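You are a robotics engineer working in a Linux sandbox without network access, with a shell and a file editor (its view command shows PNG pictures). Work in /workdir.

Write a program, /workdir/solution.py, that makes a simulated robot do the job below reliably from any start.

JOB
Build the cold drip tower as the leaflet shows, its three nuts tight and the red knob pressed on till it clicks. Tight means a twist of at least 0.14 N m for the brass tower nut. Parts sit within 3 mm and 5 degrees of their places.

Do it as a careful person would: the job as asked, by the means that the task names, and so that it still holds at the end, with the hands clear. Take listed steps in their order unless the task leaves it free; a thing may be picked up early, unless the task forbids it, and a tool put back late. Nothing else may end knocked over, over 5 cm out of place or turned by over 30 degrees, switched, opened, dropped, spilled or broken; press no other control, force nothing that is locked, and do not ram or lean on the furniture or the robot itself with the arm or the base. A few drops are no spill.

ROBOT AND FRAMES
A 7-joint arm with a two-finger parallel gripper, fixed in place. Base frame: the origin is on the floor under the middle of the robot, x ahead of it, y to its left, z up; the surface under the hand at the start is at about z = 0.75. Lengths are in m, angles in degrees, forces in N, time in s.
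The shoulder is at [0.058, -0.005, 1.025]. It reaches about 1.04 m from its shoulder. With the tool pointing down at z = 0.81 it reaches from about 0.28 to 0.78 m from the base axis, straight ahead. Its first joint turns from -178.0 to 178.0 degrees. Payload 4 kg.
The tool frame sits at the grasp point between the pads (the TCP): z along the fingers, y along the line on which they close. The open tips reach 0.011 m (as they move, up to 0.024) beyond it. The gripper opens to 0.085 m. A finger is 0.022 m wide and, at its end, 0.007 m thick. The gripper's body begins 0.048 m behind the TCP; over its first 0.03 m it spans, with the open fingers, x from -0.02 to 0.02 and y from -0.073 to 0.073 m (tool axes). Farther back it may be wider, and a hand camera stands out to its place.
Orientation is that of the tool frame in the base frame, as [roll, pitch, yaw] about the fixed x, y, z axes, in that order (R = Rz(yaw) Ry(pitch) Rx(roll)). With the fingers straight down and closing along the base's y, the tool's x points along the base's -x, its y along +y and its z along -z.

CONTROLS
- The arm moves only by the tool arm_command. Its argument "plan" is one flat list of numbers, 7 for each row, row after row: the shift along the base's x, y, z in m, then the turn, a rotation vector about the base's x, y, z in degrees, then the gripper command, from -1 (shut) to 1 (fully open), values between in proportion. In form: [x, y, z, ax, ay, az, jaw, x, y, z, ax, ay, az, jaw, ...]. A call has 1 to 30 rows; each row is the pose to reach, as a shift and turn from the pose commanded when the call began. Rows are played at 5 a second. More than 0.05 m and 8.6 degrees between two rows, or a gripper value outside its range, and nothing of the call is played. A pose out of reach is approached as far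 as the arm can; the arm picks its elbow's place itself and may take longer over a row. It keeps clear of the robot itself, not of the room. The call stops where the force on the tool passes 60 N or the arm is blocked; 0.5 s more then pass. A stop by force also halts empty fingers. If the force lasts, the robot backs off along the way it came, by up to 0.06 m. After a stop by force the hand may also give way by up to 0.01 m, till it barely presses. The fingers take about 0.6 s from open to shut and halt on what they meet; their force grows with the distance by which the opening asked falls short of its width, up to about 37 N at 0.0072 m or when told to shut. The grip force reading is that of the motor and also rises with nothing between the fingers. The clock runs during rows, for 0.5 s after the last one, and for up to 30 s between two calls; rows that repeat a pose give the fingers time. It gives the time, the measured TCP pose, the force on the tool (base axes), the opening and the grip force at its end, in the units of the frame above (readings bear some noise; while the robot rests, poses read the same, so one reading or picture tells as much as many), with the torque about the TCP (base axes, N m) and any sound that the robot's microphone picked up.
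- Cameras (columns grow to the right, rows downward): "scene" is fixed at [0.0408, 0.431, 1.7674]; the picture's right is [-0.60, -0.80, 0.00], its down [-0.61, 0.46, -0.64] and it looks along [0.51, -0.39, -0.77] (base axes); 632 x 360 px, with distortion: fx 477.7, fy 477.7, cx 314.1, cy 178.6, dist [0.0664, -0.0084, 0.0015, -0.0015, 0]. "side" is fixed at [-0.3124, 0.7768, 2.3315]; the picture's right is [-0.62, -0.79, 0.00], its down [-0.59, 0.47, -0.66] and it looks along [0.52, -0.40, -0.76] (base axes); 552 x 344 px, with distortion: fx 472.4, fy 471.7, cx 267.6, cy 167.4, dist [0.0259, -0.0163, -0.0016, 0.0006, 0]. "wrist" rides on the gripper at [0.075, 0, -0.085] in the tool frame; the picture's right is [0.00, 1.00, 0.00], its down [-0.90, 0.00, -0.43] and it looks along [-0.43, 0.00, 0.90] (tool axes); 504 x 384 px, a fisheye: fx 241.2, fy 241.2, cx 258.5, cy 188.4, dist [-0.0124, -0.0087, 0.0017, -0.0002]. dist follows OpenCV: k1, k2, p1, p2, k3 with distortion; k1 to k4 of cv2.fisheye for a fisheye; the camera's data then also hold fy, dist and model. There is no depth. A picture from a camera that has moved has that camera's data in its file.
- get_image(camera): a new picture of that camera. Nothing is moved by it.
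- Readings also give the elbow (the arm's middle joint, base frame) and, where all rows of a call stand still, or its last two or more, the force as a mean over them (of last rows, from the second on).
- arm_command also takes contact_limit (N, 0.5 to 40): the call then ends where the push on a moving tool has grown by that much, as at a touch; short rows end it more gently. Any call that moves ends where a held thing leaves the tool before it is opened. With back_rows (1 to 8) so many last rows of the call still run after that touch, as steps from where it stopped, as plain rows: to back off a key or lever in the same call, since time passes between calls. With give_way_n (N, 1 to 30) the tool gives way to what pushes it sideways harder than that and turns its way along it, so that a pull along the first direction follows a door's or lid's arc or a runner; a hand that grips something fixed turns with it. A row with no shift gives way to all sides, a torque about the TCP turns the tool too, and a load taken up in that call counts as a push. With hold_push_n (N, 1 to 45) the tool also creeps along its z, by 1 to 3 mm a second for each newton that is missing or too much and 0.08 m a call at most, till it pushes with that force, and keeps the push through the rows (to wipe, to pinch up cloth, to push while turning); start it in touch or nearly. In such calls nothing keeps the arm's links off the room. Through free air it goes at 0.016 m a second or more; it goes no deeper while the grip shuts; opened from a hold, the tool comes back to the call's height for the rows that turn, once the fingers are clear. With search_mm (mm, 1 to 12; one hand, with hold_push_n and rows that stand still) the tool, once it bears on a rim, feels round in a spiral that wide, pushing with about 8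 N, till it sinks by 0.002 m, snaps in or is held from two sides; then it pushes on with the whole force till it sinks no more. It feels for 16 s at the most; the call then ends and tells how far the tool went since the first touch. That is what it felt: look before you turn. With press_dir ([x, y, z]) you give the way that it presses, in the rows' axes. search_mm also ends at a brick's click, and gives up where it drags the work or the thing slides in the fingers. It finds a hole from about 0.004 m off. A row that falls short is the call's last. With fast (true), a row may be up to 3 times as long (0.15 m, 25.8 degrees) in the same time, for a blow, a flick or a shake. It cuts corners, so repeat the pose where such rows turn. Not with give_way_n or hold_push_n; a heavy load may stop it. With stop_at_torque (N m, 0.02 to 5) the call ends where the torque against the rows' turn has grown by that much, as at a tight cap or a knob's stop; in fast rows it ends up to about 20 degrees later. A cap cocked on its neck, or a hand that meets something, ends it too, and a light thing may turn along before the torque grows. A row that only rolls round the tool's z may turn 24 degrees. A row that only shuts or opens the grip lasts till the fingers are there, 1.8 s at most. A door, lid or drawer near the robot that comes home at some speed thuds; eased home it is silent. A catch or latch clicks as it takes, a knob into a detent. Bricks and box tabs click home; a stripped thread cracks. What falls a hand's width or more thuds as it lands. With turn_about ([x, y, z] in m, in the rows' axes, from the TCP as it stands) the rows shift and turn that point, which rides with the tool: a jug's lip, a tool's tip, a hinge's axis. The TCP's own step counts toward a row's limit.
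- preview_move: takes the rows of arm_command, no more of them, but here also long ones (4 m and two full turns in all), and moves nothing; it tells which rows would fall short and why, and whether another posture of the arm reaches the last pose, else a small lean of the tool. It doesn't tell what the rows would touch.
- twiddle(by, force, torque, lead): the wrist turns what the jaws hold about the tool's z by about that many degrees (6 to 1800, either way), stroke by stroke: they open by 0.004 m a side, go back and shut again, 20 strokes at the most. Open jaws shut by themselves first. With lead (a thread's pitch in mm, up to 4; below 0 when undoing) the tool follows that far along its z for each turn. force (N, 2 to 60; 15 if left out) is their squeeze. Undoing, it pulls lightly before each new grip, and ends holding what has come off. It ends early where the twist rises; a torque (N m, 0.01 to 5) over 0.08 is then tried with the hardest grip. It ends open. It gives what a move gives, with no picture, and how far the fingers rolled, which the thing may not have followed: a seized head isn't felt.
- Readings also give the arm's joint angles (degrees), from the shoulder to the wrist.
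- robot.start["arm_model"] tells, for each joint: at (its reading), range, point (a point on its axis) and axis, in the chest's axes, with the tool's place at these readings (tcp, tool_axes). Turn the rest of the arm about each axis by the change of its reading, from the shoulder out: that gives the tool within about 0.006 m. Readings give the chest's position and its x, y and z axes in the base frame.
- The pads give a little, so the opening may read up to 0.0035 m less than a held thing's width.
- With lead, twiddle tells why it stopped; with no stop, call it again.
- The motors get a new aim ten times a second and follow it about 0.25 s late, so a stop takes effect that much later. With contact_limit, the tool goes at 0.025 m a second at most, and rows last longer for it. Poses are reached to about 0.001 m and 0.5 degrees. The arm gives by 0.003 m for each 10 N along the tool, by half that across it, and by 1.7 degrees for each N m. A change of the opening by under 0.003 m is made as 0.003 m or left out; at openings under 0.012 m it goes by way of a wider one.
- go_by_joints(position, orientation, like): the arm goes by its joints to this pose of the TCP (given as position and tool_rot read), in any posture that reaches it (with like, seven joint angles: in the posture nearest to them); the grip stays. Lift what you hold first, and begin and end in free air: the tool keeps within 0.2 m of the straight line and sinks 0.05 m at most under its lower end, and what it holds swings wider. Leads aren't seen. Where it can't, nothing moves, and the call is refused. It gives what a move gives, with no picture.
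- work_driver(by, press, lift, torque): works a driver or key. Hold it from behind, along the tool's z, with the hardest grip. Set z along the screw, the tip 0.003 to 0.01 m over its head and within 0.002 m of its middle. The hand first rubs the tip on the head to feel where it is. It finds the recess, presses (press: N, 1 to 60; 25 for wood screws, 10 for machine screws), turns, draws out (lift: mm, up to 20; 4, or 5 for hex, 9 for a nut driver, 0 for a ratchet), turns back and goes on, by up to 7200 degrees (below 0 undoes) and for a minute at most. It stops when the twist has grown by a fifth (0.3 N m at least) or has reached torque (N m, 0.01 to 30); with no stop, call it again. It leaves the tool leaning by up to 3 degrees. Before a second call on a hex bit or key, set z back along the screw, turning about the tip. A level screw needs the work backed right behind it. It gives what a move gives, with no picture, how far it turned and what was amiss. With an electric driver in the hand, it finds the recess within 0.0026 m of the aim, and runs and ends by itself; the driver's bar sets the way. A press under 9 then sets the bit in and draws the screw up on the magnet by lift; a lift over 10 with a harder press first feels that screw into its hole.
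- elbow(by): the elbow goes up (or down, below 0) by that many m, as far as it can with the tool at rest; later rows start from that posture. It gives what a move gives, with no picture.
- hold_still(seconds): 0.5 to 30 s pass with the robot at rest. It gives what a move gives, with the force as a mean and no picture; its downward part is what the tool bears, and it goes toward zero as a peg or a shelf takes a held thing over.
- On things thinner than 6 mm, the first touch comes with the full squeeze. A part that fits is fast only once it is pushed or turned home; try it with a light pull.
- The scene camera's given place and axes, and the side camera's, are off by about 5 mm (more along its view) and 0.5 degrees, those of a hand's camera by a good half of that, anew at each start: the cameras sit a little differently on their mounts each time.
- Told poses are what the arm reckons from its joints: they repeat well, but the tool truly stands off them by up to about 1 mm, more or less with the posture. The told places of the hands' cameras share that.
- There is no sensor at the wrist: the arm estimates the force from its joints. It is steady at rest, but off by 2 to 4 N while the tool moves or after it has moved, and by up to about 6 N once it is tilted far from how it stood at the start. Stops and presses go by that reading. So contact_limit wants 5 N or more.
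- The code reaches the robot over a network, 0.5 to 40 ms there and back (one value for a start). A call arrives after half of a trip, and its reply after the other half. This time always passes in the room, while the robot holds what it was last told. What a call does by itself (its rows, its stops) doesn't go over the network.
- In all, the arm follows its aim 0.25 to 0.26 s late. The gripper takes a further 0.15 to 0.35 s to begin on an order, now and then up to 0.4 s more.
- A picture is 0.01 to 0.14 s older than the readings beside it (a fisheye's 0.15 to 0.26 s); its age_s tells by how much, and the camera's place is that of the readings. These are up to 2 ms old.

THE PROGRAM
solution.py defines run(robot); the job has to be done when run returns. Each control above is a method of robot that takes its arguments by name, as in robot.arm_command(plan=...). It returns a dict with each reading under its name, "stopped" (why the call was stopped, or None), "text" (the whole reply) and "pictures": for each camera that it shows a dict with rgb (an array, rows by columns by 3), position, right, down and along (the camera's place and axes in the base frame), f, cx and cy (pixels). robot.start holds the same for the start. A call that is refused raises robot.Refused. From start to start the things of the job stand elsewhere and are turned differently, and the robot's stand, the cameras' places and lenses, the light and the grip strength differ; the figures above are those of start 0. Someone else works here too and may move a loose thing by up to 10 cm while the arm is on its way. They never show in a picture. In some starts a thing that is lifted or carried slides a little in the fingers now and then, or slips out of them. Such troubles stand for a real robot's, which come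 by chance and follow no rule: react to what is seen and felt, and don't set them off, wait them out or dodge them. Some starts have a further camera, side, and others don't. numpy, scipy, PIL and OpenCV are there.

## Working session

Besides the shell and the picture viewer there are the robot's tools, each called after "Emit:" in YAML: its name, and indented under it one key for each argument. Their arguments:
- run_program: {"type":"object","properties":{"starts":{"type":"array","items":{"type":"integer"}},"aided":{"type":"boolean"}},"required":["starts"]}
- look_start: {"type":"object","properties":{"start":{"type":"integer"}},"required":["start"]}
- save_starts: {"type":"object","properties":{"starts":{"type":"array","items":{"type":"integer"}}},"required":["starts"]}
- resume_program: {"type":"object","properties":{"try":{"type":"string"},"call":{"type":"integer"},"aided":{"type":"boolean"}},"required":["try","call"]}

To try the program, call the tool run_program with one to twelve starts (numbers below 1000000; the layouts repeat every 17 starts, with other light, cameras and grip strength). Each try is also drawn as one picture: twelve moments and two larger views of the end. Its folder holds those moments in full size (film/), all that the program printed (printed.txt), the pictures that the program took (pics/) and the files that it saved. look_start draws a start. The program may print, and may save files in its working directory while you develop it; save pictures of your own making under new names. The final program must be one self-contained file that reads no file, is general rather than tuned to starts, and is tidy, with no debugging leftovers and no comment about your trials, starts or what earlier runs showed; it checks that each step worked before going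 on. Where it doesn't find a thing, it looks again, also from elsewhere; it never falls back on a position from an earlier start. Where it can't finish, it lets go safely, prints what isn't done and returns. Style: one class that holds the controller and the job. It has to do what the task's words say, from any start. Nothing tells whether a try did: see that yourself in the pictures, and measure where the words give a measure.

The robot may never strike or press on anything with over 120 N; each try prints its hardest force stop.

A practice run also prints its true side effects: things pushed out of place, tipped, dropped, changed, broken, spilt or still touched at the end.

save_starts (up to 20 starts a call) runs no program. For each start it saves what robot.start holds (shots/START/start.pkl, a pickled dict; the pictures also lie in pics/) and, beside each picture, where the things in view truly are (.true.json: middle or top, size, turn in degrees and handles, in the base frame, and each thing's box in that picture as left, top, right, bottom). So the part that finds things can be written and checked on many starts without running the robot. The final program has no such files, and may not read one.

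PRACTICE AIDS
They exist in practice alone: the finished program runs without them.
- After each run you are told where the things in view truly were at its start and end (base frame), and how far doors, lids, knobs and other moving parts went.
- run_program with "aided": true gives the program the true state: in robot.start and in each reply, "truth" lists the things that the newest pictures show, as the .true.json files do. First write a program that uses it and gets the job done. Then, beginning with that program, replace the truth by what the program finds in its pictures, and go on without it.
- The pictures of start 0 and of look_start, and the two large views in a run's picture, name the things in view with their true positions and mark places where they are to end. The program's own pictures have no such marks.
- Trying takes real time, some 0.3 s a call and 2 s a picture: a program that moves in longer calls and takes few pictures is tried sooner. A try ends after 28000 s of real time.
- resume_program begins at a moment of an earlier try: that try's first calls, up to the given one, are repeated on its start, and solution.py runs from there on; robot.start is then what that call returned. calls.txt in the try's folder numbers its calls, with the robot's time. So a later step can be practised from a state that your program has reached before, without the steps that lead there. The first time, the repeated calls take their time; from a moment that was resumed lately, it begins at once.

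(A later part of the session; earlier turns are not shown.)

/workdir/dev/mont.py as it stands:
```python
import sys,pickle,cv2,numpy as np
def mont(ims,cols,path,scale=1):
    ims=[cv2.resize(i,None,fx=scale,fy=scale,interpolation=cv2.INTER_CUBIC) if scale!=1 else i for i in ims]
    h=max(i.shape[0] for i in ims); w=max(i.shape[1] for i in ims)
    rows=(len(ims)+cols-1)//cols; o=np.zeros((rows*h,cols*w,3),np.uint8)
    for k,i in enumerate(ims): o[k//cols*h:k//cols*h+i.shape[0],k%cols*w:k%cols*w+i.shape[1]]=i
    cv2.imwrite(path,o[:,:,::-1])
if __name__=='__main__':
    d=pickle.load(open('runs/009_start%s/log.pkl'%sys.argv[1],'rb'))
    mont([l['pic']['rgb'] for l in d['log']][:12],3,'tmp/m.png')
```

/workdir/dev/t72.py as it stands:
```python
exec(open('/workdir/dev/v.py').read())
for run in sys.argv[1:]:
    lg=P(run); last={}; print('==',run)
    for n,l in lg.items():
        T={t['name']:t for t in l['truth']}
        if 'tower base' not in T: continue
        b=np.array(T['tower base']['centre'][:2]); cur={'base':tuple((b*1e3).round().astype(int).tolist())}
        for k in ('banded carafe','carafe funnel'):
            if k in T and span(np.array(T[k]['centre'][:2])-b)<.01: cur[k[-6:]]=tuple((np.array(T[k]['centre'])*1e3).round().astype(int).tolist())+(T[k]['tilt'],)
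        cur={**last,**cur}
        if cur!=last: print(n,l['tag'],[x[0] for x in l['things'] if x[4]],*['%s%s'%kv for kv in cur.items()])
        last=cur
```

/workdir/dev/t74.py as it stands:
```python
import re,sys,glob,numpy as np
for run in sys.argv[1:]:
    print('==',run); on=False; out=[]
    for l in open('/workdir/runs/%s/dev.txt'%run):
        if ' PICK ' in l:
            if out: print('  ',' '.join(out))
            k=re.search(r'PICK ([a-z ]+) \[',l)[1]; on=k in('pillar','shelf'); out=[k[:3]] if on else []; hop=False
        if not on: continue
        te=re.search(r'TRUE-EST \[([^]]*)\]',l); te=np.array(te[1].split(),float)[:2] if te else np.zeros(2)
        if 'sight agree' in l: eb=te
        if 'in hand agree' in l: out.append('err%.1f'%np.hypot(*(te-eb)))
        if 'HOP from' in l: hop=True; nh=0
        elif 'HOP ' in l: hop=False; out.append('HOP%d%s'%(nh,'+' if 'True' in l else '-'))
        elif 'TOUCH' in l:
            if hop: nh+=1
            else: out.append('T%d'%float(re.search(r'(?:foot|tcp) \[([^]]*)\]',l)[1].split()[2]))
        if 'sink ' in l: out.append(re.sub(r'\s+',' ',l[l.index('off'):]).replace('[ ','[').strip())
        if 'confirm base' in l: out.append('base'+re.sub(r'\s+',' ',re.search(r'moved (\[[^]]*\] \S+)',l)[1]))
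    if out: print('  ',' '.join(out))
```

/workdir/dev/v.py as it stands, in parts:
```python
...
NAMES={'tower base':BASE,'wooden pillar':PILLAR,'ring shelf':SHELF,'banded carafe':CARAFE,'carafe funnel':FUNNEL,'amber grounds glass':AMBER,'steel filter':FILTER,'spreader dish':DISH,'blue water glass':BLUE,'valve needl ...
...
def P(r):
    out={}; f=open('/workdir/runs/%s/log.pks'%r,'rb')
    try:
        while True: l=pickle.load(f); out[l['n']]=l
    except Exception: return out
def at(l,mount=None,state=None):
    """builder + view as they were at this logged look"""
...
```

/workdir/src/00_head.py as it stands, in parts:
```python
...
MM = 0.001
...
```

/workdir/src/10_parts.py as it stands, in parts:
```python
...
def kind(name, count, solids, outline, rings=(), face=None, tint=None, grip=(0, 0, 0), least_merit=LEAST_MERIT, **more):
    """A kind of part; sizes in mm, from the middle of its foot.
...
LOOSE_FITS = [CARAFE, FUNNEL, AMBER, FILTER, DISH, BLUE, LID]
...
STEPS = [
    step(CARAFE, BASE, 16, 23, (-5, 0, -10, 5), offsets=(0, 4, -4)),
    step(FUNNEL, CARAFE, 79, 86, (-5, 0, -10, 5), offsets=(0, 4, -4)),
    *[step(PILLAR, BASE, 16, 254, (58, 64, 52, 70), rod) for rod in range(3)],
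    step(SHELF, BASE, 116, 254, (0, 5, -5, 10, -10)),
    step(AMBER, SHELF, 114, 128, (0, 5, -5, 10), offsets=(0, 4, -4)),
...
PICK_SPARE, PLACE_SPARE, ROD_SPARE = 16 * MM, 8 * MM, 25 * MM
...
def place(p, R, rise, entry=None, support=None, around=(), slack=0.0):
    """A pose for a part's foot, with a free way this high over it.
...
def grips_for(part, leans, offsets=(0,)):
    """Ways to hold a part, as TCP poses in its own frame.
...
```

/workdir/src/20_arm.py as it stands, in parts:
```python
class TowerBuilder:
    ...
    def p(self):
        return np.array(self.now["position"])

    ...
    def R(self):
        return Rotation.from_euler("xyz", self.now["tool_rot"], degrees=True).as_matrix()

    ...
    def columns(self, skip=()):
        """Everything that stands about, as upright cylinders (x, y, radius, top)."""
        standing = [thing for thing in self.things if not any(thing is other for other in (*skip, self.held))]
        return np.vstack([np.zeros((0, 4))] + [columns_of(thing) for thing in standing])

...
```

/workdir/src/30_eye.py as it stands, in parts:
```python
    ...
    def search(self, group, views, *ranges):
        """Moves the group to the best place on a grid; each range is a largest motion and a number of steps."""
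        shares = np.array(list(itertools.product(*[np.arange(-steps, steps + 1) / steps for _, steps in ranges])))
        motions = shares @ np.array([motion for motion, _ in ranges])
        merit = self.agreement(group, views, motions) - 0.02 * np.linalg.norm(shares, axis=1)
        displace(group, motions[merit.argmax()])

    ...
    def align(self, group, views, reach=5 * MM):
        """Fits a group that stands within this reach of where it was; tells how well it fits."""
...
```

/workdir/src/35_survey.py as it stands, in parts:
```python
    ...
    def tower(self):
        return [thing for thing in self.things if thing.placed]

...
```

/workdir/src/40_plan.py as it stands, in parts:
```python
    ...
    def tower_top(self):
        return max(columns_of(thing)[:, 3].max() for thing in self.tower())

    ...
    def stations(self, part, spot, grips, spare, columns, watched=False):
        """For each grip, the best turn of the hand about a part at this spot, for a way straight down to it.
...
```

```bash
cd /workdir && python3 dev/t74.py 040_start10 040_start102 040_start54 040_start64 039_start104 | cut -c1-200; python3 dev/t72.py 040_start10 040_start102 040_start54 040_start64 2>&1 | cut -c1-170
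```

```text
== 040_start10
   pil err0.5 T990 off [0.3 0. -0.1] F [-0.9 1.2 5.9] base[-0.1 -0.5] 0.3
   pil err1.1 T989 T989 HOP4+ T765 off [-1. 0.4 -0.3] F [-0.2 -2.1 1.8] base[ 0.3 -0.2] -0.1
   pil err1.3 T989 T874 T862 T851 T838 T833 T827 T823 T766 off [-0. 0.6 0.1] F [0.9 0.2 0.5] base[ 0.5 -0. ] -0.3
   she err1.2 T869 T867 off [0.2 -0.3 -0.2] F [-2.8 1.1 7.2] base[ 0.6 -0.3] 0.1
   pil err1.1 T989 T878 off [-0.2 0.2 -0. ] F [-1. -0.7 1.6] base[0.3 0.4] -0.3
   pil err1.2 off [0.1 0.1 -0.1] F [-3.2 1.3 5.5] base[ 0.1 -0.2] -0.2
   pil err1.1 T990 T989 HOP6+ T967 T958 T952 T947 T945 T940 T924 T923 HOP0+ T905 T877 off [5.3 1.3 -0.3] F [-2.3 2.3 1. ] base[1.7 2.9] -2.7
   she err1.0 off [-0.1 -0.5 0. ] F [0.6 -0.7 5.1] base[0. 0.1] 0.3
== 040_start102
   pil err0.6 T825 T765 off [-0.4 0.5 -0.8] F [-3.2 1. 0.9] base[-0.2 -0.1] -0.1
   pil err0.7 T766 off [-0.1 -0.3 0. ] F [0.9 0.9 2.4] base[0.3 0.2] -0.2
   pil err0.2 off [0.3 -0.2 -0.2] F [0.7 0.5 4.8] base[0.2 0.1] 0.3
   she base[ 0.1 -0.1] -0.2 base[-0. -0.1] -0.1
   she err0.3 off [0.3 0. 0. ] F [-1.4 0.1 5.1] base[0.1 0. ] -0.2
   pil err0.4 T988 off [-0.3 -0.1 -1.4] F [0.7 1.6 5. ] base[-0. -0.] -0.1
   pil err0.8 T989 T878 off [-0.5 -0.2 0. ] F [1.1 0.6 0.8] base[-0.5 0. ] 0.1
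   pil err0.9 T990 T990 HOP4+ off [-1. 0.1 -0.2] F [-0.2 1.1 7.1] base[-0.3 0.1] -0.3
   she err0.7 T750 off [0.6 0.8 0.5] F [1.2 0.8 -0.5]
   she err0.4 off [0. -0.3 -1.1] F [-0.7 0.3 4.7] base[ 0.3 -0.1] 0.4
== 040_start54
   pil err1.1 T989 off [0.1 -0.1 -0.1] F [-0.3 2.3 6.9] base[0.3 0.2] 0.3
   pil err0.4 off [0.8 -0.2 -0.5] F [1.6 0.5 6.1] base[ 0.1 -0.5] 0.1
   pil err0.9 T989 T989 HOP2+ T790 T784 T781 T765 off [-0.4 -0.2 -0.1] F [0.8 0.9 -0.1] base[0.6 0.1] -0.2
   she err1.4 T866 off [-0.1 0.5 0.5] F [0.4 1.4 0.3] base[ 0.4 -0.1] 0.2
   pil err0.8 off [0.4 0.2 -0.1] F [1.2 2.5 5.4] base[0. 0.2] -0.1
   pil err0.7 T877 off [0.5 -0.2 -0.4] F [-0.5 -0.1 2.7] base[-0.1 -0.3] -0.1
   pil err0.5 T877 off [0.5 0.7 -0.1] F [-0.7 0.1 1. ] base[ 0.3 -0. ] -0.1
   she err0.8 off [0.3 -0.6 0.1] F [-2.2 1.5 5.5] base[ 0.2 -0.1] -0.4
== 040_start64
   pil err0.4 T989 T989 HOP11- err0.9 off [1.3 0.7 223.5] F [0.8 -4.3 8.3] err0.9 T989 T989 HOP0+ T765 off [0.5 0.2 -0.2] F [0.2 -1.8 -0.3] base[ 0. -0.3] 0.1
   pil err1.0 T766 off [0.3 -0.2 0.1] F [0. -1.4 -0.1] base[0.3 0.5] -0.3
   pil err0.4 T989 T989 HOP10+ T766 off [-0.8 -1. 0.2] F [2.2 0.5 -1.6] base[-0. -0.1] -0.0
   she err0.6 off [0.7 -0.1 0.1] F [-3. 0.2 4.7] base[0.9 0.4] -0.6
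== 039_start104
   pil err1.3 T990 T990 HOP5+ T871 T843 T838 T828 T825 T820 T817 T811 T798 T794 T791 T787 T773 T770 T768 T766 off [0.8 -0.8 0.9] F [-0.5 -1. 4.1] base[ 0. -0.4] 0.0
   pil err1.0 T766 off [-0.4 -0.1 0.1] F [-0.2 -1.2 3.3] base[0.4 0.1] -0.1
   pil err1.1 T883 T855 T844 T837 T798 T791 T777 T766 off [0.3 0. 0.1] F [-0.3 -5.1 5.2] base[-1. 0.] -0.2
   she err0.3 off [0.2 -0.2 0.5] F [-0.4 -2.3 8.4] base[ 0.4 -0.1] -0.3
   pil err0.9 T989 off [0.5 -0.4 -0.3] F [-1.3 -2.9 6.2] base[ 0.4 -0.1] -0.2
   pil err1.2 T989 off [-0.9 -0.3 -0.5] F [-3.7 -2.1 7.2] base[-0.1 0.1] 0.2
   pil err0.9 T989 T989 HOP8+ T955 T940 T930 T897 T891 T880 T879 off [0.8 2.2 1.1] F [-6.5 -4.8 7.7] base[-1.6 0.4] -1.8
   she err0.9 T977 off [0.1 0.2 -0.4] F [0. -1.6 2.5] base[0.2 0.4] 0.3
== 040_start10
1 survey [] base(484, -436)
25 drag [] base(480, -396)
32 held ['carafe'] base(480, -396) carafe(481, -396, 1051, 0)
33 held ['carafe'] base(480, -396) carafe(481, -396, 802, 0)
34 inspect [] base(480, -396) carafe(481, -396, 801, 0)
39 held ['funnel'] base(480, -396) carafe(481, -396, 801, 0) funnel(481, -397, 1024, 0)
40 held ['funnel'] base(480, -396) carafe(481, -396, 801, 0) funnel(481, -396, 839, 1)
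41 inspect [] base(480, -396) carafe(481, -396, 801, 0) funnel(481, -396, 837, 0)
47 inspect [] base(480, -396) carafe(482, -397, 801, 0) funnel(481, -396, 837, 0)
53 inspect [] base(480, -396) carafe(481, -397, 801, 0) funnel(481, -396, 837, 0)
59 inspect [] base(480, -396) carafe(482, -397, 801, 0) funnel(482, -398, 837, 0)
116 inspect [] base(482, -393) carafe(483, -395, 801, 0) funnel(484, -396, 837, 0)
== 040_start102
1 survey [] base(655, -29)
19 drag [] base(628, -61)
26 held ['carafe'] base(628, -61) carafe(627, -62, 1051, 0)
27 held ['carafe'] base(628, -61) carafe(628, -62, 801, 0)
28 held ['carafe'] base(628, -61) carafe(627, -62, 802, 0)
29 inspect [] base(628, -61) carafe(626, -62, 801, 0)
34 held ['funnel'] base(628, -61) carafe(626, -62, 801, 0) funnel(628, -60, 1025, 0)
35 held ['funnel'] base(628, -61) carafe(627, -61, 801, 0) funnel(628, -61, 839, 0)
36 inspect [] base(628, -61) carafe(627, -61, 801, 0) funnel(628, -61, 837, 0)
42 inspect [] base(628, -61) carafe(628, -62, 801, 0) funnel(629, -62, 837, 0)
120 inspect [] base(628, -61) carafe(629, -60, 801, 0) funnel(630, -60, 837, 0)
== 040_start54
1 survey [] base(478, -418)
19 drag [] base(478, -386)
26 held ['carafe'] base(478, -386) carafe(477, -386, 1052, 0)
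27 held ['carafe'] base(478, -386) carafe(478, -387, 802, 0)
28 inspect [] base(478, -386) carafe(478, -387, 801, 0)
33 held ['funnel'] base(478, -386) carafe(478, -387, 801, 0) funnel(478, -388, 1025, 0)
34 held ['funnel'] base(478, -386) carafe(479, -387, 801, 0) funnel(478, -387, 839, 1)
35 inspect [] base(478, -386) carafe(479, -387, 801, 0) funnel(478, -388, 837, 0)
53 inspect [] base(478, -386) carafe(479, -388, 801, 0) funnel(478, -388, 837, 0)
137 inspect [] base(478, -386) carafe(479, -388, 801, 0) funnel(478, -389, 837, 0)
== 040_start64
1 survey [] base(487, -2)
22 held ['carafe'] base(487, -2) carafe(487, -2, 1051, 0)
23 held ['carafe'] base(487, -2) carafe(487, -1, 801, 0)
24 held ['carafe'] base(487, -2) carafe(487, -2, 802, 0)
25 inspect [] base(487, -2) carafe(487, -2, 801, 0)
30 held ['funnel'] base(487, -2) carafe(487, -2, 801, 0) funnel(488, -1, 1025, 9)
31 held ['funnel'] base(487, -2) carafe(487, -2, 801, 0) funnel(488, -1, 840, 3)
32 inspect [] base(487, -2) carafe(487, -2, 801, 0) funnel(488, -1, 837, 0)
38 held ['pillar'] base(487, -2) carafe(486, -1, 801, 0) funnel(487, 0, 837, 0)
40 inspect [] base(487, -2) carafe(488, 0, 801, 0) funnel(489, 1, 837, 0)
```

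```bash
cd /workdir && cat dev/v.py dev/ed.py; sed -n 95,150p src/05_picture.py; ls -la runs/040_start10 | head -20
```

```text
import sys,pickle,glob,os,time
sys.path.insert(0,'/workdir/dev')
from mont import mont
exec(compile(''.join(open(f).read() for f in sorted(glob.glob('/workdir/src/*.py'))).replace('"name": name,','"name": name, "pieces": outline,'),'src','exec'))
np.set_printoptions(suppress=True,linewidth=200,precision=2)
M0=np.r_[np.array([2.29,1.63,-9.11])*1e-3,[-.24,-.06,-.08]]
START=pickle.load(open('/workdir/shots/0/start.pkl','rb'))
class Fake:
    start=START; Refused=KeyError
    def hold_still(s,**k): return s.now
    def get_image(s,**k): return {'pictures':{'wrist':s.pic}}
def builder(m=np.zeros(6)):
    b=TowerBuilder(Fake()); b.mount=np.array(m); return b
def see(b,l):
    b.robot.now={'position':l['position'],'tool_rot':l['tool_rot'],'opening':l['opening'],'joint angles':l['q']}; b.robot.pic=l['pic']; v=TowerBuilder.look(b); v.tag=l['tag']; v.rgb=l['pic']['rgb']; return v
def L(r):
    d=pickle.load(open('/workdir/runs/%s/log.pkl'%r,'rb')); return d['log'] if isinstance(d,dict) else d
SETS=['009_start%d'%i for i in range(9)]+['021_start%d'%i for i in (0,17,9,10,11,12,13,14,15,16)]
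NAMES={'tower base':BASE,'wooden pillar':PILLAR,'ring shelf':SHELF,'banded carafe':CARAFE,'carafe funnel':FUNNEL,'amber grounds glass':AMBER,'steel filter':FILTER,'spreader dish':DISH,'blue water glass':BLUE,'valve needle':NEEDLE,'wooden lid':LID}
def truth(tr):
    out=[]
    for t in tr:
        if t['name'] not in NAMES: continue
        k=NAMES[t['name']]; p=np.array([*t['centre'][:2],t['foot_top_z'][0]]); yaw=t['yaw']+90
        if k is SHELF: p=p-.0155*level(yaw)
        out.append(Record(kind=k,p=p,R=turn(UP*yaw),placed=k is BASE,stray=False))
    return out
def truth0(r):
    import json
    n=int(r.split('start')[1])%17
    d=json.load(open(glob.glob('/workdir/shots/%d/pics/*scene.true.json'%n)[0])); 
    return truth(d if isinstance(d,list) else d['things'])
def draw(b,v,things,s=3,col=(255,0,255)):
    im=cv2.resize(v.rgb,None,fx=s,fy=s,interpolation=cv2.INTER_CUBIC)
    for t in things:
        P,uv,n,f=trace(v,joint_outline([t]),t.p[None],np.eye(3)[None]); ok=f[0]&b.in_sight(v,P[0],uv[0],[t])
        for x in uv[0][ok]: cv2.circle(im,tuple(int(round(c)) for c in (x+.5)*s-.5),1,col,-1)
    return im
def zoom(b,v,t,size=330,things=None,margin=1.25):
    c=t.p+t.R[:,2]*t.kind.height*.6; uv=project(v,c); r=max(t.kind.radius,t.kind.height*.45)*margin/np.linalg.norm(c-v.eye)*241
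    s=size/(2*r); A=np.array([[s,0,size/2-s*uv[0]],[0,s,size/2-s*uv[1]]]); im=cv2.warpAffine(v.rgb,A,(size,size),flags=cv2.INTER_CUBIC)
    for t in things or [t]:
        P,uv,n,f=trace(v,joint_outline([t]),t.p[None],np.eye(3)[None]); ok=f[0]&b.in_sight(v,P[0],uv[0],[t])
        for x in uv[0][ok]@A[:,:2].T+A[:,2]: cv2.circle(im,tuple(int(round(c)) for c in x),1,(255,0,255),-1)
    return im
KN={k.name:k for k in [BASE,PILLAR,NEEDLE,RACK,*ON_THE_TABLE]}
def P(r):
    out={}; f=open('/workdir/runs/%s/log.pks'%r,'rb')
    try:
        while True: l=pickle.load(f); out[l['n']]=l
    except Exception: return out
def at(l,mount=None,state=None):
    """builder + view as they were at this logged look"""
    b=builder(l['mount'] if mount is None else mount); b.things=[Record(kind=KN[n],p=p.copy(),R=R.copy(),placed=pl,stray=False,merit=0) for n,p,R,pl,h in (state or l)['things']]
    for t,x in zip(b.things,(state or l)['things']):
        if x[4]: b.held=t; b.grip=Record(p=l['grip'][0],R=l['grip'][1],cost=0); b.traced=l.get('traced')
        if t.kind is BASE: b.base=t
        if t.kind is RACK: b.rack=t
    return b,see(b,l)
def sub(f,a,b,n=1):
    s=open(f).read(); assert s.count(a)>=1,(f,a); open(f,'w').write(s.replace(a,b) if n==0 else s.replace(a,b,n))
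def between(f,a,b,new):
    s=open(f).read(); i=s.index(a); j=s.index(b,i) if b else len(s); open(f,'w').write(s[:i]+new+s[j:])
def tilt_of(thing):
    """The angle by which a thing is off upright."""
    return np.degrees(np.arctan2(span(thing.R[:, 2]), thing.R[2, 2]))


def lies(thing):
    return bool(tilt_of(thing) > 35 and thing.kind.flanks)


def own_outline(thing):
    return np.vstack(thing.kind.flanks) if lies(thing) else thing.kind.outline


def joint_outline(group):
    """The outline of several things together, about the first one's foot."""
    return np.vstack([turned(own_outline(thing), thing.R) + [*thing.p - group[0].p, *[0] * 7] for thing in group])


def displace(group, motion):
    """Shifts several things together and turns them about the first one's foot."""
    pivot, R = group[0].p, turn(motion[3:])
    for thing in group:
        thing.p, thing.R = pivot + R @ (thing.p - pivot) + motion[:3], R @ thing.R


def middle_of(thing):
    return thing.p + thing.R[:, 2] * thing.kind.height / 2


def columns_of(thing):
    """A thing, standing or not, as upright cylinders (x, y, radius, top)."""
    (x, y, radius, top), slant, columns = thing.kind.solids.T, span(thing.R[:, 2]), []
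    for share in np.linspace(1, 0, 1 + lies(thing) + int(slant * thing.kind.height / 0.008)):
        spots = thing.p + np.c_[x, y, top * share] @ thing.R.T
        columns.append(np.c_[spots[:, :2], radius, spots[:, 2] + radius * slant])
    return np.vstack(columns)


def floor_of(thing):
    """The height of a thing's lowest point."""
    rims = np.vstack(thing.kind.flanks or [circle(thing.kind.radius / MM, 0)])
    return thing.p[2] + (rims[:, :3] @ thing.R[2]).min()


def spheres_of(kind):
    """A part as spheres about its foot."""
    found = []
    for x, y, radius, top in kind.solids:
        size = min(radius, 0.006)
        for z in np.linspace(size, max(top - size, size), int(top / size / 1.6) + 1):
            for ring in np.arange(radius - size, -MM, -1.6 * size):
                angles = np.linspace(0, 360, int(5 * ring / size) + 2)[1:]
                found += [(*centre, size) for centre in (x, y, z) + ring * level(angles)]
    return np.array(found)


total 100372
drwxr-xr-x   4 agent agent     4096 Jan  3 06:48 .
drwxr-xr-x 116 agent agent     4096 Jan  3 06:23 ..
-rw-r--r--   1 agent agent    21268 Jan  1  1970 calls.txt
-rw-r--r--   1 agent agent    27682 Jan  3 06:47 dev.txt
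-rw-r--r--   1 agent agent  2935536 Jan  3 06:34 fallen90.pkl
drwxr-xr-x   2 agent agent     4096 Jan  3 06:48 film
-rw-r--r--   1 agent agent  1389516 Jan  1  1970 film.png
-rw-r--r--   1 agent agent 98239363 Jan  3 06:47 log.pks
drwxr-xr-x   2 agent agent    20480 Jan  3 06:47 pics
-rw-r--r--   1 agent agent       47 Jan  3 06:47 printed.txt
-rw-r--r--   1 agent agent   109739 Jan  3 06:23 solution.py
```

View /workdir/start0/pics/000_scene.png

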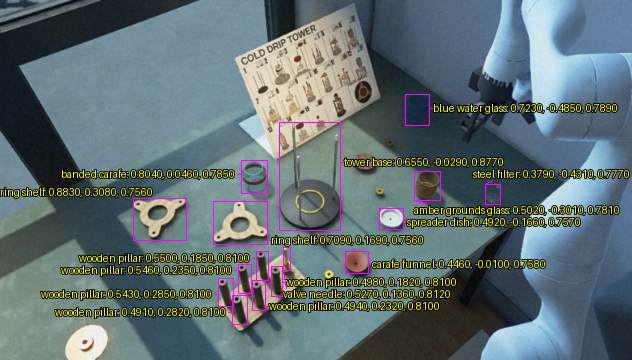

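```bash
cd /workdir && ls start0 start0/pics; grep -n -A32 'PICK pillar' runs/040_start10/dev.txt | sed -n '/err/!p' | tail -60 | cut -c1-190
```

```text
start0:
pics

start0/pics:
000_scene.json
000_scene.png
000_side.json
000_side.png
000_wrist.json
000_wrist.png
--
170: 755 PICK pillar [ 627.3 -196.6] lean 25 gap 12.0 [-28.  36.   2.  87. -31.  46.  75.] real 735 call 522
171- 762    #99 confirm pillar 1 agree 0.73 moved [-0.2 -0.2] -0.0 TRUE-EST [-0.1 -0.3  0. ] tilt 0
172- 766    #100 confirm pillar 1 agree 0.74 moved [-0. -0.] -0.0 TRUE-EST [-0.1 -0.2  0. ] tilt 0
173- 771       gripped TRUE-EST [-0.1 -0.8  0. ] tilt 0 traced 48 grip-plan [ 0.5  0.1 -0.3]
174- 772       #102 lifted agree 0.70 TRUE-EST [ 0.4 -0.3 -0.4] tilt 0
175- 779    #103 sight agree 0.61 base agree 0.52 moved [ 0.2 -0.5] off base [0. 0.] TRUE-EST [-1.1 -0.4  0. ] tilt 0 yaw 0.2
176- 779       in hand agree 0.60>0.66 moved [-0.2 -0.1  0.1] turn(tool) [ 0. -0. -0.] w18.1 TRUE-EST [-0.2 -1.1 -0.3] tilt 0
177- 780       down to [  0.1   1.1 130.7]
178- 783       > stopped in row 13: TOUCH foot [ 537.9 -420.3  989.7] F [-1.8 -0.7  0.6] w18.1
179- 790       > stopped in row 28: TOUCH foot [ 537.9 -419.8  878. ] F [-1.  -0.7  1.6] w18.1
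180- 790    sink True off [-0.2  0.2 -0. ] F [-1.  -0.7  1.6]
181- 796    #104 confirm base 11 agree 0.65 moved [0.3 0.4] -0.3 TRUE-EST [-1.5 -0.8  0. ] tilt 0 yaw 0.4
182- 796    #104 confirm pillar 1 agree 0.55 moved [-1.   0.5] -0.0 TRUE-EST [ 0.6 -0.7  0. ] tilt 0
183: 796 PICK pillar [ 535.2 -235.8] lean 25 gap 12.0 [-37.  29.   4. 100. -35.  43.  84.] real 793 call 554
184- 804    #105 confirm pillar 1 agree 0.64 moved [-0.6  0.4] -0.0 TRUE-EST [ 0.3 -0.6  0. ] tilt 0
185- 808    #106 confirm pillar 1 agree 0.74 moved [ 0.1 -0.4] -0.0 TRUE-EST [ 0.3 -0.2  0. ] tilt 0
186- 813       gripped TRUE-EST [ 0.5 -0.3  0. ] tilt 0 traced 48 grip-plan [-0.2  0.1  0.2]
187- 814       #108 lifted agree 0.78 TRUE-EST [ 0.  -0.1  0.7] tilt 0
188- 822    #109 sight agree 0.68 base agree 0.53 moved [-0.5  0.1] off base [0. 0.] TRUE-EST [-1.  -0.9  0. ] tilt 0 yaw 0.1
189- 822       in hand agree 0.64>0.66 moved [-0.1 -0.1  0.1] turn(tool) [-0.  0.  0.] w18.1 TRUE-EST [ 0.2 -0.8 -0.4] tilt 0
190- 823       down to [  0.4  -0.5 130.3]
191- 830       down to [-0.7 -0.3 16. ]
192- 832       down to [ 0.1  0.1 -0.1]
193- 832    sink True off [ 0.1  0.1 -0.1] F [-3.2  1.3  5.5]
194- 838    #110 confirm base 12 agree 0.67 moved [ 0.1 -0.2] -0.2 TRUE-EST [-1.1 -0.7  0. ] tilt 0 yaw 0.3
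195- 838    #110 confirm pillar 1 agree 0.63 moved [0.2 0.3] -0.0 TRUE-EST [-0.6 -1.   0. ] tilt 0
196: 838 PICK pillar [ 581.2 -216.2] lean 25 gap 12.0 [-32.  32.   3.  95. -33.  43.  77.] real 841 call 587
197- 847    #111 confirm pillar 1 agree 0.72 moved [-0.5  0.1] -0.0 TRUE-EST [ 0.2 -0.9  0. ] tilt 0
198- 851    #112 confirm pillar 1 agree 0.80 moved [-0.3 -0.1] -0.0 TRUE-EST [ 0.5 -0.9  0. ] tilt 0
199- 855       gripped TRUE-EST [-0.1 -0.7  0. ] tilt 0 traced 46 grip-plan [-0.4 -0.1 -0.6]
200- 856       #114 lifted agree 0.75 TRUE-EST [ 0.3 -1.   0.3] tilt 1
201- 862    #115 sight agree 0.72 base agree 0.57 moved [-0.2 -0. ] off base [0. 0.] TRUE-EST [-0.9 -0.7  0. ] tilt 0 yaw 0.4
202- 862       in hand agree 0.62>0.64 moved [-0.1 -0.   0. ] turn(tool) [-0. -0.  0.] w18.1 TRUE-EST [ 0.1 -0.2 -0.2] tilt 0
203- 863       down to [ -0.1  -0.2 130.8]
204- 866       > stopped in row 12: TOUCH foot [ 473.5 -333.2  990. ] F [-0.8 -0.2  2.6] w18.1
205- 868       > stopped in row 4: TOUCH foot [ 474.  -333.8  989.6] F [-1.   0.1  1.6] w18.1
206- 868       HOP from [  0.2  -0.1 111.6]
207- 870       > stopped in row 5: TOUCH foot [ 474.8 -333.7  989.8] F [-1.4 -0.2  0.9] w18.1
208- 872       > stopped in row 4: TOUCH foot [ 474.  -333.4  989.9] F [ 0.  -1.7  0.3] w18.1
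209- 874       > stopped in row 4: TOUCH foot [ 472.9 -334.3  990.1] F [ 0.8 -0.8  1.2] w18.1
210- 877       > stopped in row 4: TOUCH foot [ 474.3 -333.4  990. ] F [-0.3 -3.2  0.3] w18.1
211- 879       > stopped in row 4: TOUCH foot [ 472.7 -333.6  990.1] F [ 0.3 -0.8  1.8] w18.1
212- 881       > stopped in row 4: TOUCH foot [ 473.9 -334.6  989.4] F [-1.1 -0.3  0.3] w18.1
213- 883       down to [  2.6  -1.3 107.5]
214- 883       HOP True [  2.6  -1.3 107.5]
215- 885       > stopped in row 6: TOUCH foot [ 475.7 -334.3  967.3] F [-2.9 -3.3 -0.6] w18.1
216- 886       > stopped in row 4: TOUCH foot [ 475.  -333.7  958.2] F [-3.3 -2.  -0.4] w17.8
217- 888       > stopped in row 4: TOUCH foot [ 475.4 -333.7  952.3] F [-1.6 -2.8 -0.5] w17.8
218- 889       > stopped in row 3: TOUCH foot [ 475.7 -333.   947.7] F [-3.7 -1.2 -3.3] w17.8
219- 890       > stopped in row 3: TOUCH foot [ 476.6 -332.7  945.3] F [-3.2 -0.5  0.4] w16.6
220- 891       > stopped in row 3: TOUCH foot [ 476.8 -332.5  940.5] F [-3.3 -0.4 -0.9] w16.6
221- 893       > stopped in row 5: TOUCH foot [ 476.7 -332.4  924.5] F [-2.8  0.6 -1.1] w16.6
222- 894       > stopped in row 3: TOUCH foot [ 477.2 -332.4  923.7] F [-2.9  2.5 -0.4] w16.6
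223- 894       HOP from [ 3.4  1.3 45.7]
224- 895       down to [ 3.7  1.3 42.8]
225- 896       down to [ 3.8  1.2 40.3]
226- 896       HOP True [ 3.8  1.2 40.3]
227- 898       > stopped in row 5: TOUCH foot [ 478.3 -332.4  905.6] F [-5.   3.2  1.7] w16.6
228- 900       > stopped in row 10: TOUCH foot [ 479.  -332.4  877.7] F [-2.3  2.3  1. ] w16.6
```

```bash
cd /workdir && cat > dev/t76.py <<'E'
import re,sys,glob,numpy as np
np.set_printoptions(suppress=True,precision=1)
rows=[]
vec=lambda s:np.array(s.split(),float)
npil=0
for f in sorted(glob.glob('/workdir/runs/0[34]*/dev.txt')):
    if f.split('/')[-2][:3] < (sys.argv[1] if sys.argv[1:] else '030'): continue
    on=False; pend=None
    for l in open(f):
        if ' PICK ' in l:
            k=re.search(r'PICK ([a-z ]+) \[',l)[1]; on=k in('pillar','shelf'); hop=False; lean=re.search(r'lean (\S+)',l)[1]; npil+=k=='pillar'
        if not on: continue
        te=re.search(r'TRUE-EST \[([^]]*)\]',l); te=vec(te[1])[:2] if te else np.zeros(2)
        if 'sight agree' in l: eb=te
        if 'in hand agree' in l: err=eb-te
        if 'HOP from' in l: hop=True; nh=0; fr=vec(re.search(r'\[([^]]*)\]',l)[1]); z=None
        elif 'HOP ' in l:
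            hop=False; to=vec(re.search(r'\[([^]]*)\]',l)[1]); pend=[f.split('/')[-2],k,lean,nh,'True' in l,fr,to[:2],err,0]; rows.append(pend)
        elif 'TOUCH' in l:
            if hop: nh+=1
            elif pend: pend[-1]+=1
        if 'sink ' in l: pend=None
for r in rows: print(*r)
print(npil)
E
python3 dev/t76.py | cut -c1-150
```

```text
030_start58 pillar 25 2 True [ -0.2   0.3 112.2] [-0.3  0.3] [-1.   0.7] 1
030_start62 pillar 58 18 False [ -0.    0.4 237.6] [0.2 0.5] [ 2.2 -1.3] 0
030_start62 pillar 58 17 False [ -0.4   0.5 237.4] [0.7 0. ] [ 2.9 -0.8] 1
030_start62 pillar 58 18 False [  0.1  -0.1 237.3] [0.7 0.6] [ 2.9 -0.8] 1
030_start62 pillar 58 18 False [  0.1  -0.1 236.9] [1. 1.] [ 2.9 -0.8] 1
030_start62 pillar 58 12 True [  0.8   0.5 237. ] [-3.5  0. ] [ 2.9 -0.8] 3
030_start62 pillar 58 2 True [ -3.5  -1.1 143.8] [-3.9  1.2] [ 2.9 -0.8] 2
030_start62 pillar 58 3 True [ -4.   -1.7 131. ] [-5.4 -0.1] [ 2.9 -0.8] 11
030_start62 pillar 58 8 True [ -0.2   0.1 236.4] [ 2.1 -3.2] [ 1.  -1.2] 2
030_start62 pillar 58 5 True [  1.7  -3.4 222.1] [ 1.2 -4.4] [ 1.  -1.2] 9
030_start62 pillar 58 1 True [ 1.2 -5.  23.1] [ 1.1 -5.6] [ 1.  -1.2] 1
030_start62 pillar 58 1 True [ -0.1   0.  223.8] [-0.2  0.8] [0.2 0.6] 2
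030_start62 shelf 0 1 True [ -0.1   0.1 124.1] [-0.1  0.7] [-1.   0.9] 0
030_start62 pillar 25 9 False [ 0.5 -0.5  9.7] [ 1.  -0.5] [ 0.1 -0.1] 0
030_start62 pillar 25 9 False [ 0.3 -0.4  9.4] [0.2 0.1] [ 0.2 -1.2] 1
030_start62 pillar 25 11 False [ 1.3 -0.6  9.1] [ 1.7 -0.2] [ 0.2 -1.2] 0
030_start64 pillar 58 3 True [ -0.6  -0.1 236.8] [1.2 2.1] [1.1 1.4] 2
030_start64 pillar 58 3 True [  0.9   2.1 222.7] [1.1 2.4] [1.1 1.4] 15
030_start64 pillar 58 0 True [ 4.1  2.4 20. ] [4.2 2.9] [1.1 1.4] 2
030_start64 pillar 58 12 False [  0.6  -0.4 223.5] [ 1.5 -0.3] [ 0.5 -1.7] 0
030_start64 pillar 58 5 True [ -0.1  -0.2 223.8] [ 0.5 -0.9] [ 0.4 -1.4] 1
030_start67 pillar 58 1 True [ -0.   -0.1 223.7] [-0.2  0.6] [-0.6  0.3] 1
034_start10 pillar 58 2 True [  0.4  -0.1 223.6] [ 0.1 -1.1] [0.5 0.2] 2
034_start10 shelf 0 1 True [ -0.2   0.1 134.2] [0.8 1. ] [-0.3  0.5] 2
034_start10 shelf 0 1 True [  0.9  -0.2 123. ] [0.4 0.7] [-0.3  0.5] 1
034_start10 pillar 25 4 True [ -0.8  -0.3 125.6] [-0.9 -0.4] [-1.3  0.2] 2
036_start13 pillar 58 5 True [ -0.1   0.5 223.9] [ 0.4 -0.3] [ 0.  -0.2] 1
036_start13 pillar 25 11 False [  0.9   0.1 111.4] [1.6 0.6] [0.6 0.4] 1
036_start13 pillar 25 2 True [  3.2  -0.  111.1] [ 3.1 -0.6] [0.6 0.4] 1
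036_start14 pillar 58 2 True [  0.4   0.3 233.1] [ 0.2 -1.4] [-1.3 -2.4] 2
036_start14 pillar 58 2 True [ -0.2  -1.3 219.1] [-0.8 -1.9] [-1.3 -2.4] 0
036_start14 pillar 25 1 True [ -0.4   0.4 126.1] [-1.5 -1.3] [-2.2  0.1] 4
036_start14 shelf 25 0 True [-0.9  0.1  3.4] [-0.3  1.1] [-1.8  0.1] 0
036_start2 pillar 58 5 True [ -0.1  -0.2 224.1] [ 0.5 -0.9] [ 0.2 -1.4] 1
036_start2 pillar 25 0 True [ -0.8  -0.1 124.9] [-2.8 -1.2] [-1.4 -0.2] 1
036_start2 pillar 25 0 True [ -2.4  -1.1 110.4] [-3.2 -1.1] [-1.4 -0.2] 0
036_start2 pillar 25 0 True [ -0.3   0.2 111.8] [ 1.1 -0.2] [-1.3 -1. ] 1
036_start3 pillar 58 2 True [  0.3   0.1 224.1] [-0.3 -0.2] [-0.1 -0.1] 1
036_start3 pillar 25 1 True [ -0.2  -0.1 125.5] [-0.8  0.4] [-0.7  0.1] 2
036_start3 pillar 25 3 True [ -0.9   0.8 112. ] [-1.3  0.1] [-0.7  0.1] 0
036_start8 pillar 58 0 True [ -0.3   0.1 224.1] [0.5 0.1] [0.7 0.1] 1
039_start102 pillar 25 1 True [  0.    0.1 126. ] [-0.3 -1.4] [-0.7 -1. ] 1
039_start102 pillar 25 5 True [  0.3   0.4 112.1] [0.6 0.1] [-0.7 -0.1] 1
039_start104 pillar 58 5 True [  0.2  -0.4 224.1] [ 0.  -1.1] [1.3 0.2] 16
039_start104 pillar 25 8 True [  0.2  -0.2 111.8] [ 0.1 -0. ] [-0.7 -0.5] 7
039_start54 shelf 0 3 True [ -0.5   0.5 123.7] [-1.2  0.9] [-0.6  1.2] 1
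039_start64 pillar 58 12 False [ -0.1   0.1 223.8] [0.2 0.3] [-0.5 -1.4] 0
039_start64 pillar 58 5 True [ -0.4  -0.3 223.1] [-0.3 -1.3] [-0.7 -0.6] 1
039_start64 pillar 58 0 True [-0.3 -1.5 66.2] [-0.5 -1.7] [-0.7 -0.6] 3
040_start10 pillar 58 4 True [ -0.1   0.1 223.6] [-0.7  0.4] [-1.1 -0.1] 1
040_start10 pillar 25 6 True [  0.2  -0.1 111.6] [ 2.6 -1.3] [-1.  -0.5] 8
040_start10 pillar 25 0 True [ 3.4  1.3 45.7] [3.8 1.2] [-1.  -0.5] 2
040_start102 pillar 25 4 True [ -0.5  -0.1 112.2] [-1.   0.1] [ 0.3 -0.8] 0
040_start54 pillar 58 2 True [  0.3  -0.4 223.6] [-0.2 -0.6] [-0.5  0.7] 4
040_start64 pillar 58 11 False [ -0.1   0.1 223.8] [1.7 0.8] [-0.2 -0.4] 0
040_start64 pillar 58 0 True [  0.2  -0.1 223.6] [0.9 0.4] [ 0.8 -0.4] 1
040_start64 pillar 58 10 True [ -0.1   0.3 223.9] [-0.9 -0.2] [-0.2 -0.4] 1
147
```

```bash
cd /workdir && cat src/36_fallen.py; grep -n "len(self.tower())\|next_step" src/*.py; grep -n "CENTRE" runs/040_start*/dev.txt | grep -v CENTRED | grep 'funnel\|carafe' | cut -c1-250
```

```text
    # ------------------------------------------------------------------ finding what has fallen

    def changed_places(self, overview):
        """Where the fixed camera's picture differs most from all that it showed before the mishap."""
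        change = np.min([np.linalg.norm(overview - other, axis=2) for other in (self.first.overview, *self.before)], 0)
        camera = self.robot.start["pictures"]["scene"]
        rays = (MAP + UP * (TABLE + 0.01) - camera["position"]) @ axes_of(camera)
        flat = rays[..., :2] / rays[..., 2:]
        flat *= 1 + camera["dist"][0] * span(flat)[..., None] ** 2
        pixels = flat * camera["f"] + (camera["cx"], camera["cy"])
        likely = cv2.GaussianBlur(lookup(np.float32(np.minimum(change, 0.4)), pixels), (0, 0), 4) * self.top
        likely *= (likely > LEAST_CHANGE) & (self.first.bare > 0)
        if self.upset:
            likely *= np.clip(1.2 - span(MAP - self.upset.p) / FALL_RANGE, 0.3, 1)
        self.paint(likely, self.columns([self.base, self.rack]), 0, 0)
        self.paint(likely, [(*self.base.p[:2], 0, 0)], 0.04, 0)
        return [MAP[cell] for cell in self.peaks(likely.copy(), 5, 0.05) if likely[cell] > 0]

    def sweep(self, part, spot, views, floor, tilt, headings=None):
        """A part that rests at this tilt on this floor, in the place near a spot and with the heading that fit best."""
        size = int((np.hypot(part.radius, part.height / 2) + 0.012) / MM)
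        if headings is None:
            headings = np.arange(0, 360 if 0 < tilt < 180 else 120 if part.three_armed else 1, 250 // size)
        things = [resting(part, spot, floor, tilt, heading) for heading in headings]
        middle, outline = middle_of(things[0]), own_outline(things[0])
        p, R = np.array([thing.p for thing in things]), np.array([thing.R for thing in things])
        steps = np.arange(-size - SWEEP_REACH, size + SWEEP_REACH + 1) * MM
        plane = middle + np.stack(np.meshgrid(steps, steps, [0.0]), -1)[:, :, 0]
        total, count = np.zeros((len(things), 2 * SWEEP_REACH + 1, 2 * SWEEP_REACH + 1)), np.full(len(things), 6)
        for view in views:
            pixels = project(view, plane)
            field = edge_field(lookup(view.image, pixels), lookup(view.mask, pixels, cv2.INTER_NEAREST) == 2)
            points, _, _, facing = trace(view, outline, p, R)
            rays = np.array([points, points + 0.1 * MM * outline[:, 3:6] @ np.swapaxes(R, 1, 2)]) - view.eye
            here, ahead = view.eye - middle + rays * (middle - view.eye)[2] / rays[..., 2:]
            cells = np.clip(np.round(here / MM).astype(int) + size, 0, 2 * size)
            waves = level(2 * bearing(ahead - here) + 180)[..., :2] * facing[..., None]
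            for i in range(len(things)):
                figure = np.zeros((2 * size + 1, 2 * size + 1, 2), np.float32)
                np.add.at(figure, (cells[i, :, 1], cells[i, :, 0]), waves[i])
                total[i] += cv2.matchTemplate(field, cv2.GaussianBlur(figure, (0, 0), 0.7), cv2.TM_CCORR)
            count += facing.sum(1)
        best, row, column = np.unravel_index((total / count[:, None, None]).argmax(), total.shape)
        things[best].p += np.array([column - SWEEP_REACH, row - SWEEP_REACH, 0]) * MM
        self.fit([[things[best]]], views, ON_TABLE)
        return things[best]

    def leaning(self, thing, views):
        """The same thing fitted at any height and slant, by ever finer trials of chance about its middle."""
        thing, chance = Record(**vars(thing)), np.random.default_rng(0)
        for scale in np.geomspace(3, 0.3, 6):
            motions = np.vstack([np.zeros(6), chance.normal(0, scale, (200, 6)) @ ANY_WAY])
            motions[:, :3] -= np.cross(np.radians(motions[:, 3:]), middle_of(thing) - thing.p)
            displace([thing], motions[self.agreement([thing], views, motions).argmax()])
        self.fit([[thing]], views, ANY_WAY)
        thing.p = thing.p + UP * max(TABLE - floor_of(thing), 0)
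        return thing

    def has_strayed(self, thing):
        """Whether no part of this kind stood at its place at first."""
        return all(span(first.p - middle_of(thing)) > 8 * MM for first in self.first.things if first.kind is thing.kind)

    def is_foreign(self, thing):
        """Whether it is at a place that something other than a part of the tower has taken up from the first."""
        return not lookup(self.first.bare, cell_of(middle_of(thing))[None, None], cv2.INTER_NEAREST).item()

    def readings(self, part, spot, views):
        """Each way in which a part may rest near a spot, on the table, the rack or the base, with its merit.

        It counts against a reading if it runs along edges that were there from the first and are not the part's own."""
        floors = [TABLE] + [TABLE + thing.kind.solids[0, 3] for thing in (self.rack, self.base)
                            if span(thing.p - spot) < thing.kind.radius + SWEEP_REACH * MM]
        columns, found = self.columns(), []
        for floor, tilt in itertools.product(floors, (0, *part.tilts)):
            flat = self.sweep(part, spot, views, floor, tilt)
            touches = any(np.any(span(columns - own) < columns[:, 2] + own[2]) for own in columns_of(flat))
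            if touches or floor == TABLE:
                found.append((flat, -UPTURNED_ALLOWANCE * (tilt == 180)))
            if touches:
                found.append((self.leaning(flat, views), LEANING_DOUBT))
        for thing, doubt in found:
            x, y, z = middle_of(thing)
            if self.has_strayed(thing):
                doubt += 1.5 * max(self.agreement([thing], self.nearest(self.first.views, spot))[0] - 0.2, 0)
            thing.merit = self.merit(thing, views) - doubt
            inside = (span(columns[:, :2] - (x, y)) < columns[:, 2]) & (z < columns[:, 3] + 2 * MM)
            if not inside.any() and not self.is_foreign(thing):
                yield thing

    def look_for(self, parts, spot):
        """Looks closely at a spot for any of these parts; a sure find is noted, and an unsure one is returned."""
        views = self.views_round(spot, max(part.height for part in parts))
        for view in views:
            for pixel in project(view, self.rack.p + RACK.outline[:, :3] @ self.rack.R.T):
                cv2.circle(view.mask, pixel.round().astype(int).tolist(), 2, 1, -1)
        found = [thing for part in parts for thing in self.readings(part, spot, views)] if len(views) > 1 else []
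        found = [thing for thing in found if thing.merit > max(
            thing.kind.least_merit, FALLEN_MERIT - 0.1 * (tilt_of(thing) < 2))]
        found = sorted(found, key=lambda thing: -thing.merit)[:1]
        self.things += [thing for thing in found if thing.merit > SURE_MERIT]
        return [thing for thing in found if thing.merit <= SURE_MERIT]

    def look_again(self, thing):
        self.forget(thing)
        return [] if self.is_foreign(thing) else self.look_for([thing.kind], middle_of(thing))

    def look_in_seat(self, fallen):
        """Looks whether a part that fell over its place in the tower sits in it; a nut would still be loose."""
        task = self.next_step()
        goal = self.seat_of(task)
        if fallen.kind is task.kind and task.kind not in (NUT, KNOB) and span(fallen.p - goal.p) < 0.04:
            thing, views = thing_at(task.kind, goal.p, goal.R), [self.look_down_on(self.base.p)]
            self.align([thing], views, 2 * MM)
            if self.merit(thing, views) > FALLEN_MERIT:
                thing.placed = True
                self.things.append(thing)

    def find_fallen(self, overview):
        """Looks again at the stray parts, then for those that are missing wherever the table has changed.

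        A part that was dropped and seems to stand again may yet turn out to lie."""
        doubtful = [thing for thing in self.things if thing.stray and not thing.placed]
        if self.upset and self.upset.kind in ON_THE_TABLE and self.upset.kind.tilts:
            doubtful += [thing for thing in self.loose(self.upset.kind) if not thing.stray and self.has_strayed(thing)]
        unsure = sum(map(self.look_again, doubtful), [])
        if self.upset and self.missing(self.upset.kind):
            self.look_in_seat(self.upset)
        spots = self.changed_places(overview)
        if self.upset:
            spots.insert(2, middle_of(self.upset))
        for spot in spots:
            wanted = list(filter(self.missing, [PILLAR, NEEDLE, *ON_THE_TABLE]))
            if wanted:
                unsure += self.look_for(wanted, spot)
        for thing in sorted(unsure, key=lambda thing: -thing.merit):
            apart = all(span(middle_of(thing) - middle_of(other)) > 0.015 for other in self.things)
            if apart and self.missing(thing.kind):
                self.things.append(thing)
        if self.upset and self.missing(self.upset.kind):
            raise RuntimeError("the %s that fell is not to be seen" % self.upset.kind.name)
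        self.upset = None
src/36_fallen.py:110:        task = self.next_step()
src/40_plan.py:4:    def next_step(self):
src/40_plan.py:5:        return STEPS[len(self.tower()) - 1]
src/50_job.py:352:            self.fetch(self.next_step())
src/50_job.py:353:            self.install(self.next_step())
src/50_job.py:358:        while len(self.tower()) <= len(STEPS) and failures < 9:
src/50_job.py:370:        self.faults += ["the %s is not in" % task.kind.name for task in STEPS[max(len(self.tower()) - 1, 0):]]
runs/040_start10/dev.txt:31: 239    CENTRE carafe [ 0.3 -0.6  0.1] [-0.8  1.1  0.6] [ 0.3 -0.4  0.3] [ 0.1 -0.1  1.1] F [-0.7 -0.8 -0.2]
runs/040_start10/dev.txt:45: 286    CENTRE funnel [ 1.5 -1.1  0.8] [-0.5 -0.1  1.9] [-0.5 -0.1  1.6] [0.9 0.9 2.1] [-0.5 -0.1  1.6] F [ 0.6 -0.5  0.3]
runs/040_start102/dev.txt:22: 238    CENTRE carafe [ 1.6  0.2 -0.6] [ 0.4  0.2 -0.5] [-0.2  0.4 -0.5] [-1.1 -0.  -0.4] [-1.5 -0.1 -0.3] [-0.3  0.2 -0.3] [-0.5  0.4  0.1] [ 0.6 -0.8 -0.1] [-0.4  0.1  1. ] F [-0.9  0.1 -1.2]
runs/040_start102/dev.txt:37: 284    CENTRE funnel [-1.3  0.3  0.3] [-0.3 -0.2  1.1] F [0.2 0.  0.3]
runs/040_start54/dev.txt:22: 218    CENTRE carafe [ 0.6 -0.8 -0.1] [ 0.3 -0.7  0. ] [0.2 0.2 0. ] [-0.2  0.7  0.1] [-0.3  0.9  0.2] [-0.3  0.   0.2] [-0.7  0.2  0.5] [-0.6  0.1  0.7] [0.6 0.1 0.4] [0.5 0.1 0.4] [-0.6  0.1  1.5] [-0.  -0.2  1.2] F [ 0
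runs/040_start54/dev.txt:37: 266    CENTRE funnel [ 0.8 -0.8 -0.1] [-0.6  0.6  0.7] [-0.4  0.4  1.1] [ 0.6 -1.   0.7] [0.7 0.5 0.6] [-0.4  0.4  0.7] [-0.3  0.3  0.7] F [-0.6  0.9  0.1]
runs/040_start64/dev.txt:18: 178    CENTRE carafe [ 1.1 -0.7  0.2] [-0.4 -0.3  0.9] [-0.1 -0.2  1. ] F [-0.8  0.9 -0.7]
runs/040_start64/dev.txt:34: 229    CENTRE funnel [0.6 0.4 0.2] [0.2 0.2 0.2] [-0.2 -0.4  0.2] [-0.2 -0.4  0.2] [-0.8 -0.   0.3] [-0.8  0.1  0.2] [0.6 0.1 0.4] [ 0.2 -0.1  1.4] F [-1.1 -0.1  0.4]
```

```bash
cd /workdir && cat > dev/t77.py <<'E'
exec(open('/workdir/dev/v.py').read())
for run in sys.argv[1:]:
    lg=P(run); print('==',run); done=set()
    for n,l in lg.items():
        k=sum(x[3] for x in l['things'])
        if l['tag']!='inspect' or k not in (6,13) or k in done: continue
        done.add(k); b,v=at(l); b.align(b.tower(),[v],10*MM)
        t=max((t for t in b.tower() if t.kind in LOOSE_FITS),key=lambda t:t.p[2]); task=next(s for s in STEPS if s.kind is t.kind)
        a=b.align([t],[v]); T={NAMES[x['name']].name:np.array(x['centre']) for x in l['truth'] if x['name'] in NAMES}
        print(n,t.kind.name,'agree %.2f'%a,'off',(t.p-b.base.p)[:2]*1e3,'true',(T.get(t.kind.name,T['base'])-T['base'])[:2]*1e3)
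        goal=place(t.p,t.R,b.tower_top()+.012-t.p[2])
        for sp in (PICK_SPARE,PLACE_SPARE):
            st=b.stations(t.kind,goal,grips_for(t.kind,task.leans,np.array([0,4,-4,8,-8])*MM),sp,b.columns([t]))
            s=max(st,key=lambda s:s.merit-s.grip.cost); print('    spare',sp,'gap %.1f'%(s.gap*1e3),s.grip.p*1e3,'lean %.0f'%np.degrees(np.arctan2(s.R[2,0],-s.R[2,2])))
E
python3 dev/t77.py 040_start10 040_start102 040_start54 040_start64 039_start104
```

```text
== 040_start10
59 funnel agree 0.78 off [ 1.53 -2.8 ] true [ 2. -2.]
    spare 0.016 gap -93.7 [10.36  0.   27.37] lean -10
    spare 0.008 gap -93.7 [10.36  0.   27.37] lean -10
116 dish agree 0.75 off [ 0.85 -0.3 ] true [1. 0.]
    spare 0.016 gap -110.6 [-10.92  -0.    22.46] lean 15
    spare 0.008 gap -110.5 [-10.92  -0.    22.46] lean 15
== 040_start102
54 funnel agree 0.80 off [ 0.55 -0.08] true [ 1. -1.]
    spare 0.016 gap -101.0 [10.36  0.   27.37] lean -10
    spare 0.008 gap -101.0 [10.36  0.   27.37] lean -10
126 dish agree 0.71 off [ 0.38 -0.37] true [0. 0.]
    spare 0.016 gap -119.3 [ 8.    0.   23.34] lean -0
    spare 0.008 gap -118.4 [-10.92  -0.    22.46] lean 15
== 040_start54
53 funnel agree 0.83 off [-0.08 -2.19] true [ 0. -2.]
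    spare 0.016 gap -84.4 [10.36  0.   27.37] lean -10
    spare 0.008 gap -84.4 [10.36  0.   27.37] lean -10
111 dish agree 0.82 off [ 0.13 -0.04] true [1. 0.]
    spare 0.016 gap -102.3 [-10.92  -0.    22.46] lean 15
    spare 0.008 gap -102.3 [-10.92  -0.    22.46] lean 15
== 040_start64
52 funnel agree 0.85 off [1.67 2.66] true [2. 3.]
    spare 0.016 gap 7.2 [-2.74 -0.   29.27] lean -5
    spare 0.008 gap 7.8 [ 4.    0.   28.97] lean -0
== 039_start104
60 funnel agree 0.84 off [2.86 1.71] true [3. 1.]
    spare 0.016 gap -100.4 [10.36  0.   27.37] lean -10
    spare 0.008 gap -100.4 [10.36  0.   27.37] lean -10
105 dish agree 0.76 off [1.12 0.72] true [1. 1.]
    spare 0.016 gap -117.0 [-10.92  -0.    22.46] lean 15
    spare 0.008 gap -115.8 [-10.92  -0.    22.46] lean 15
```

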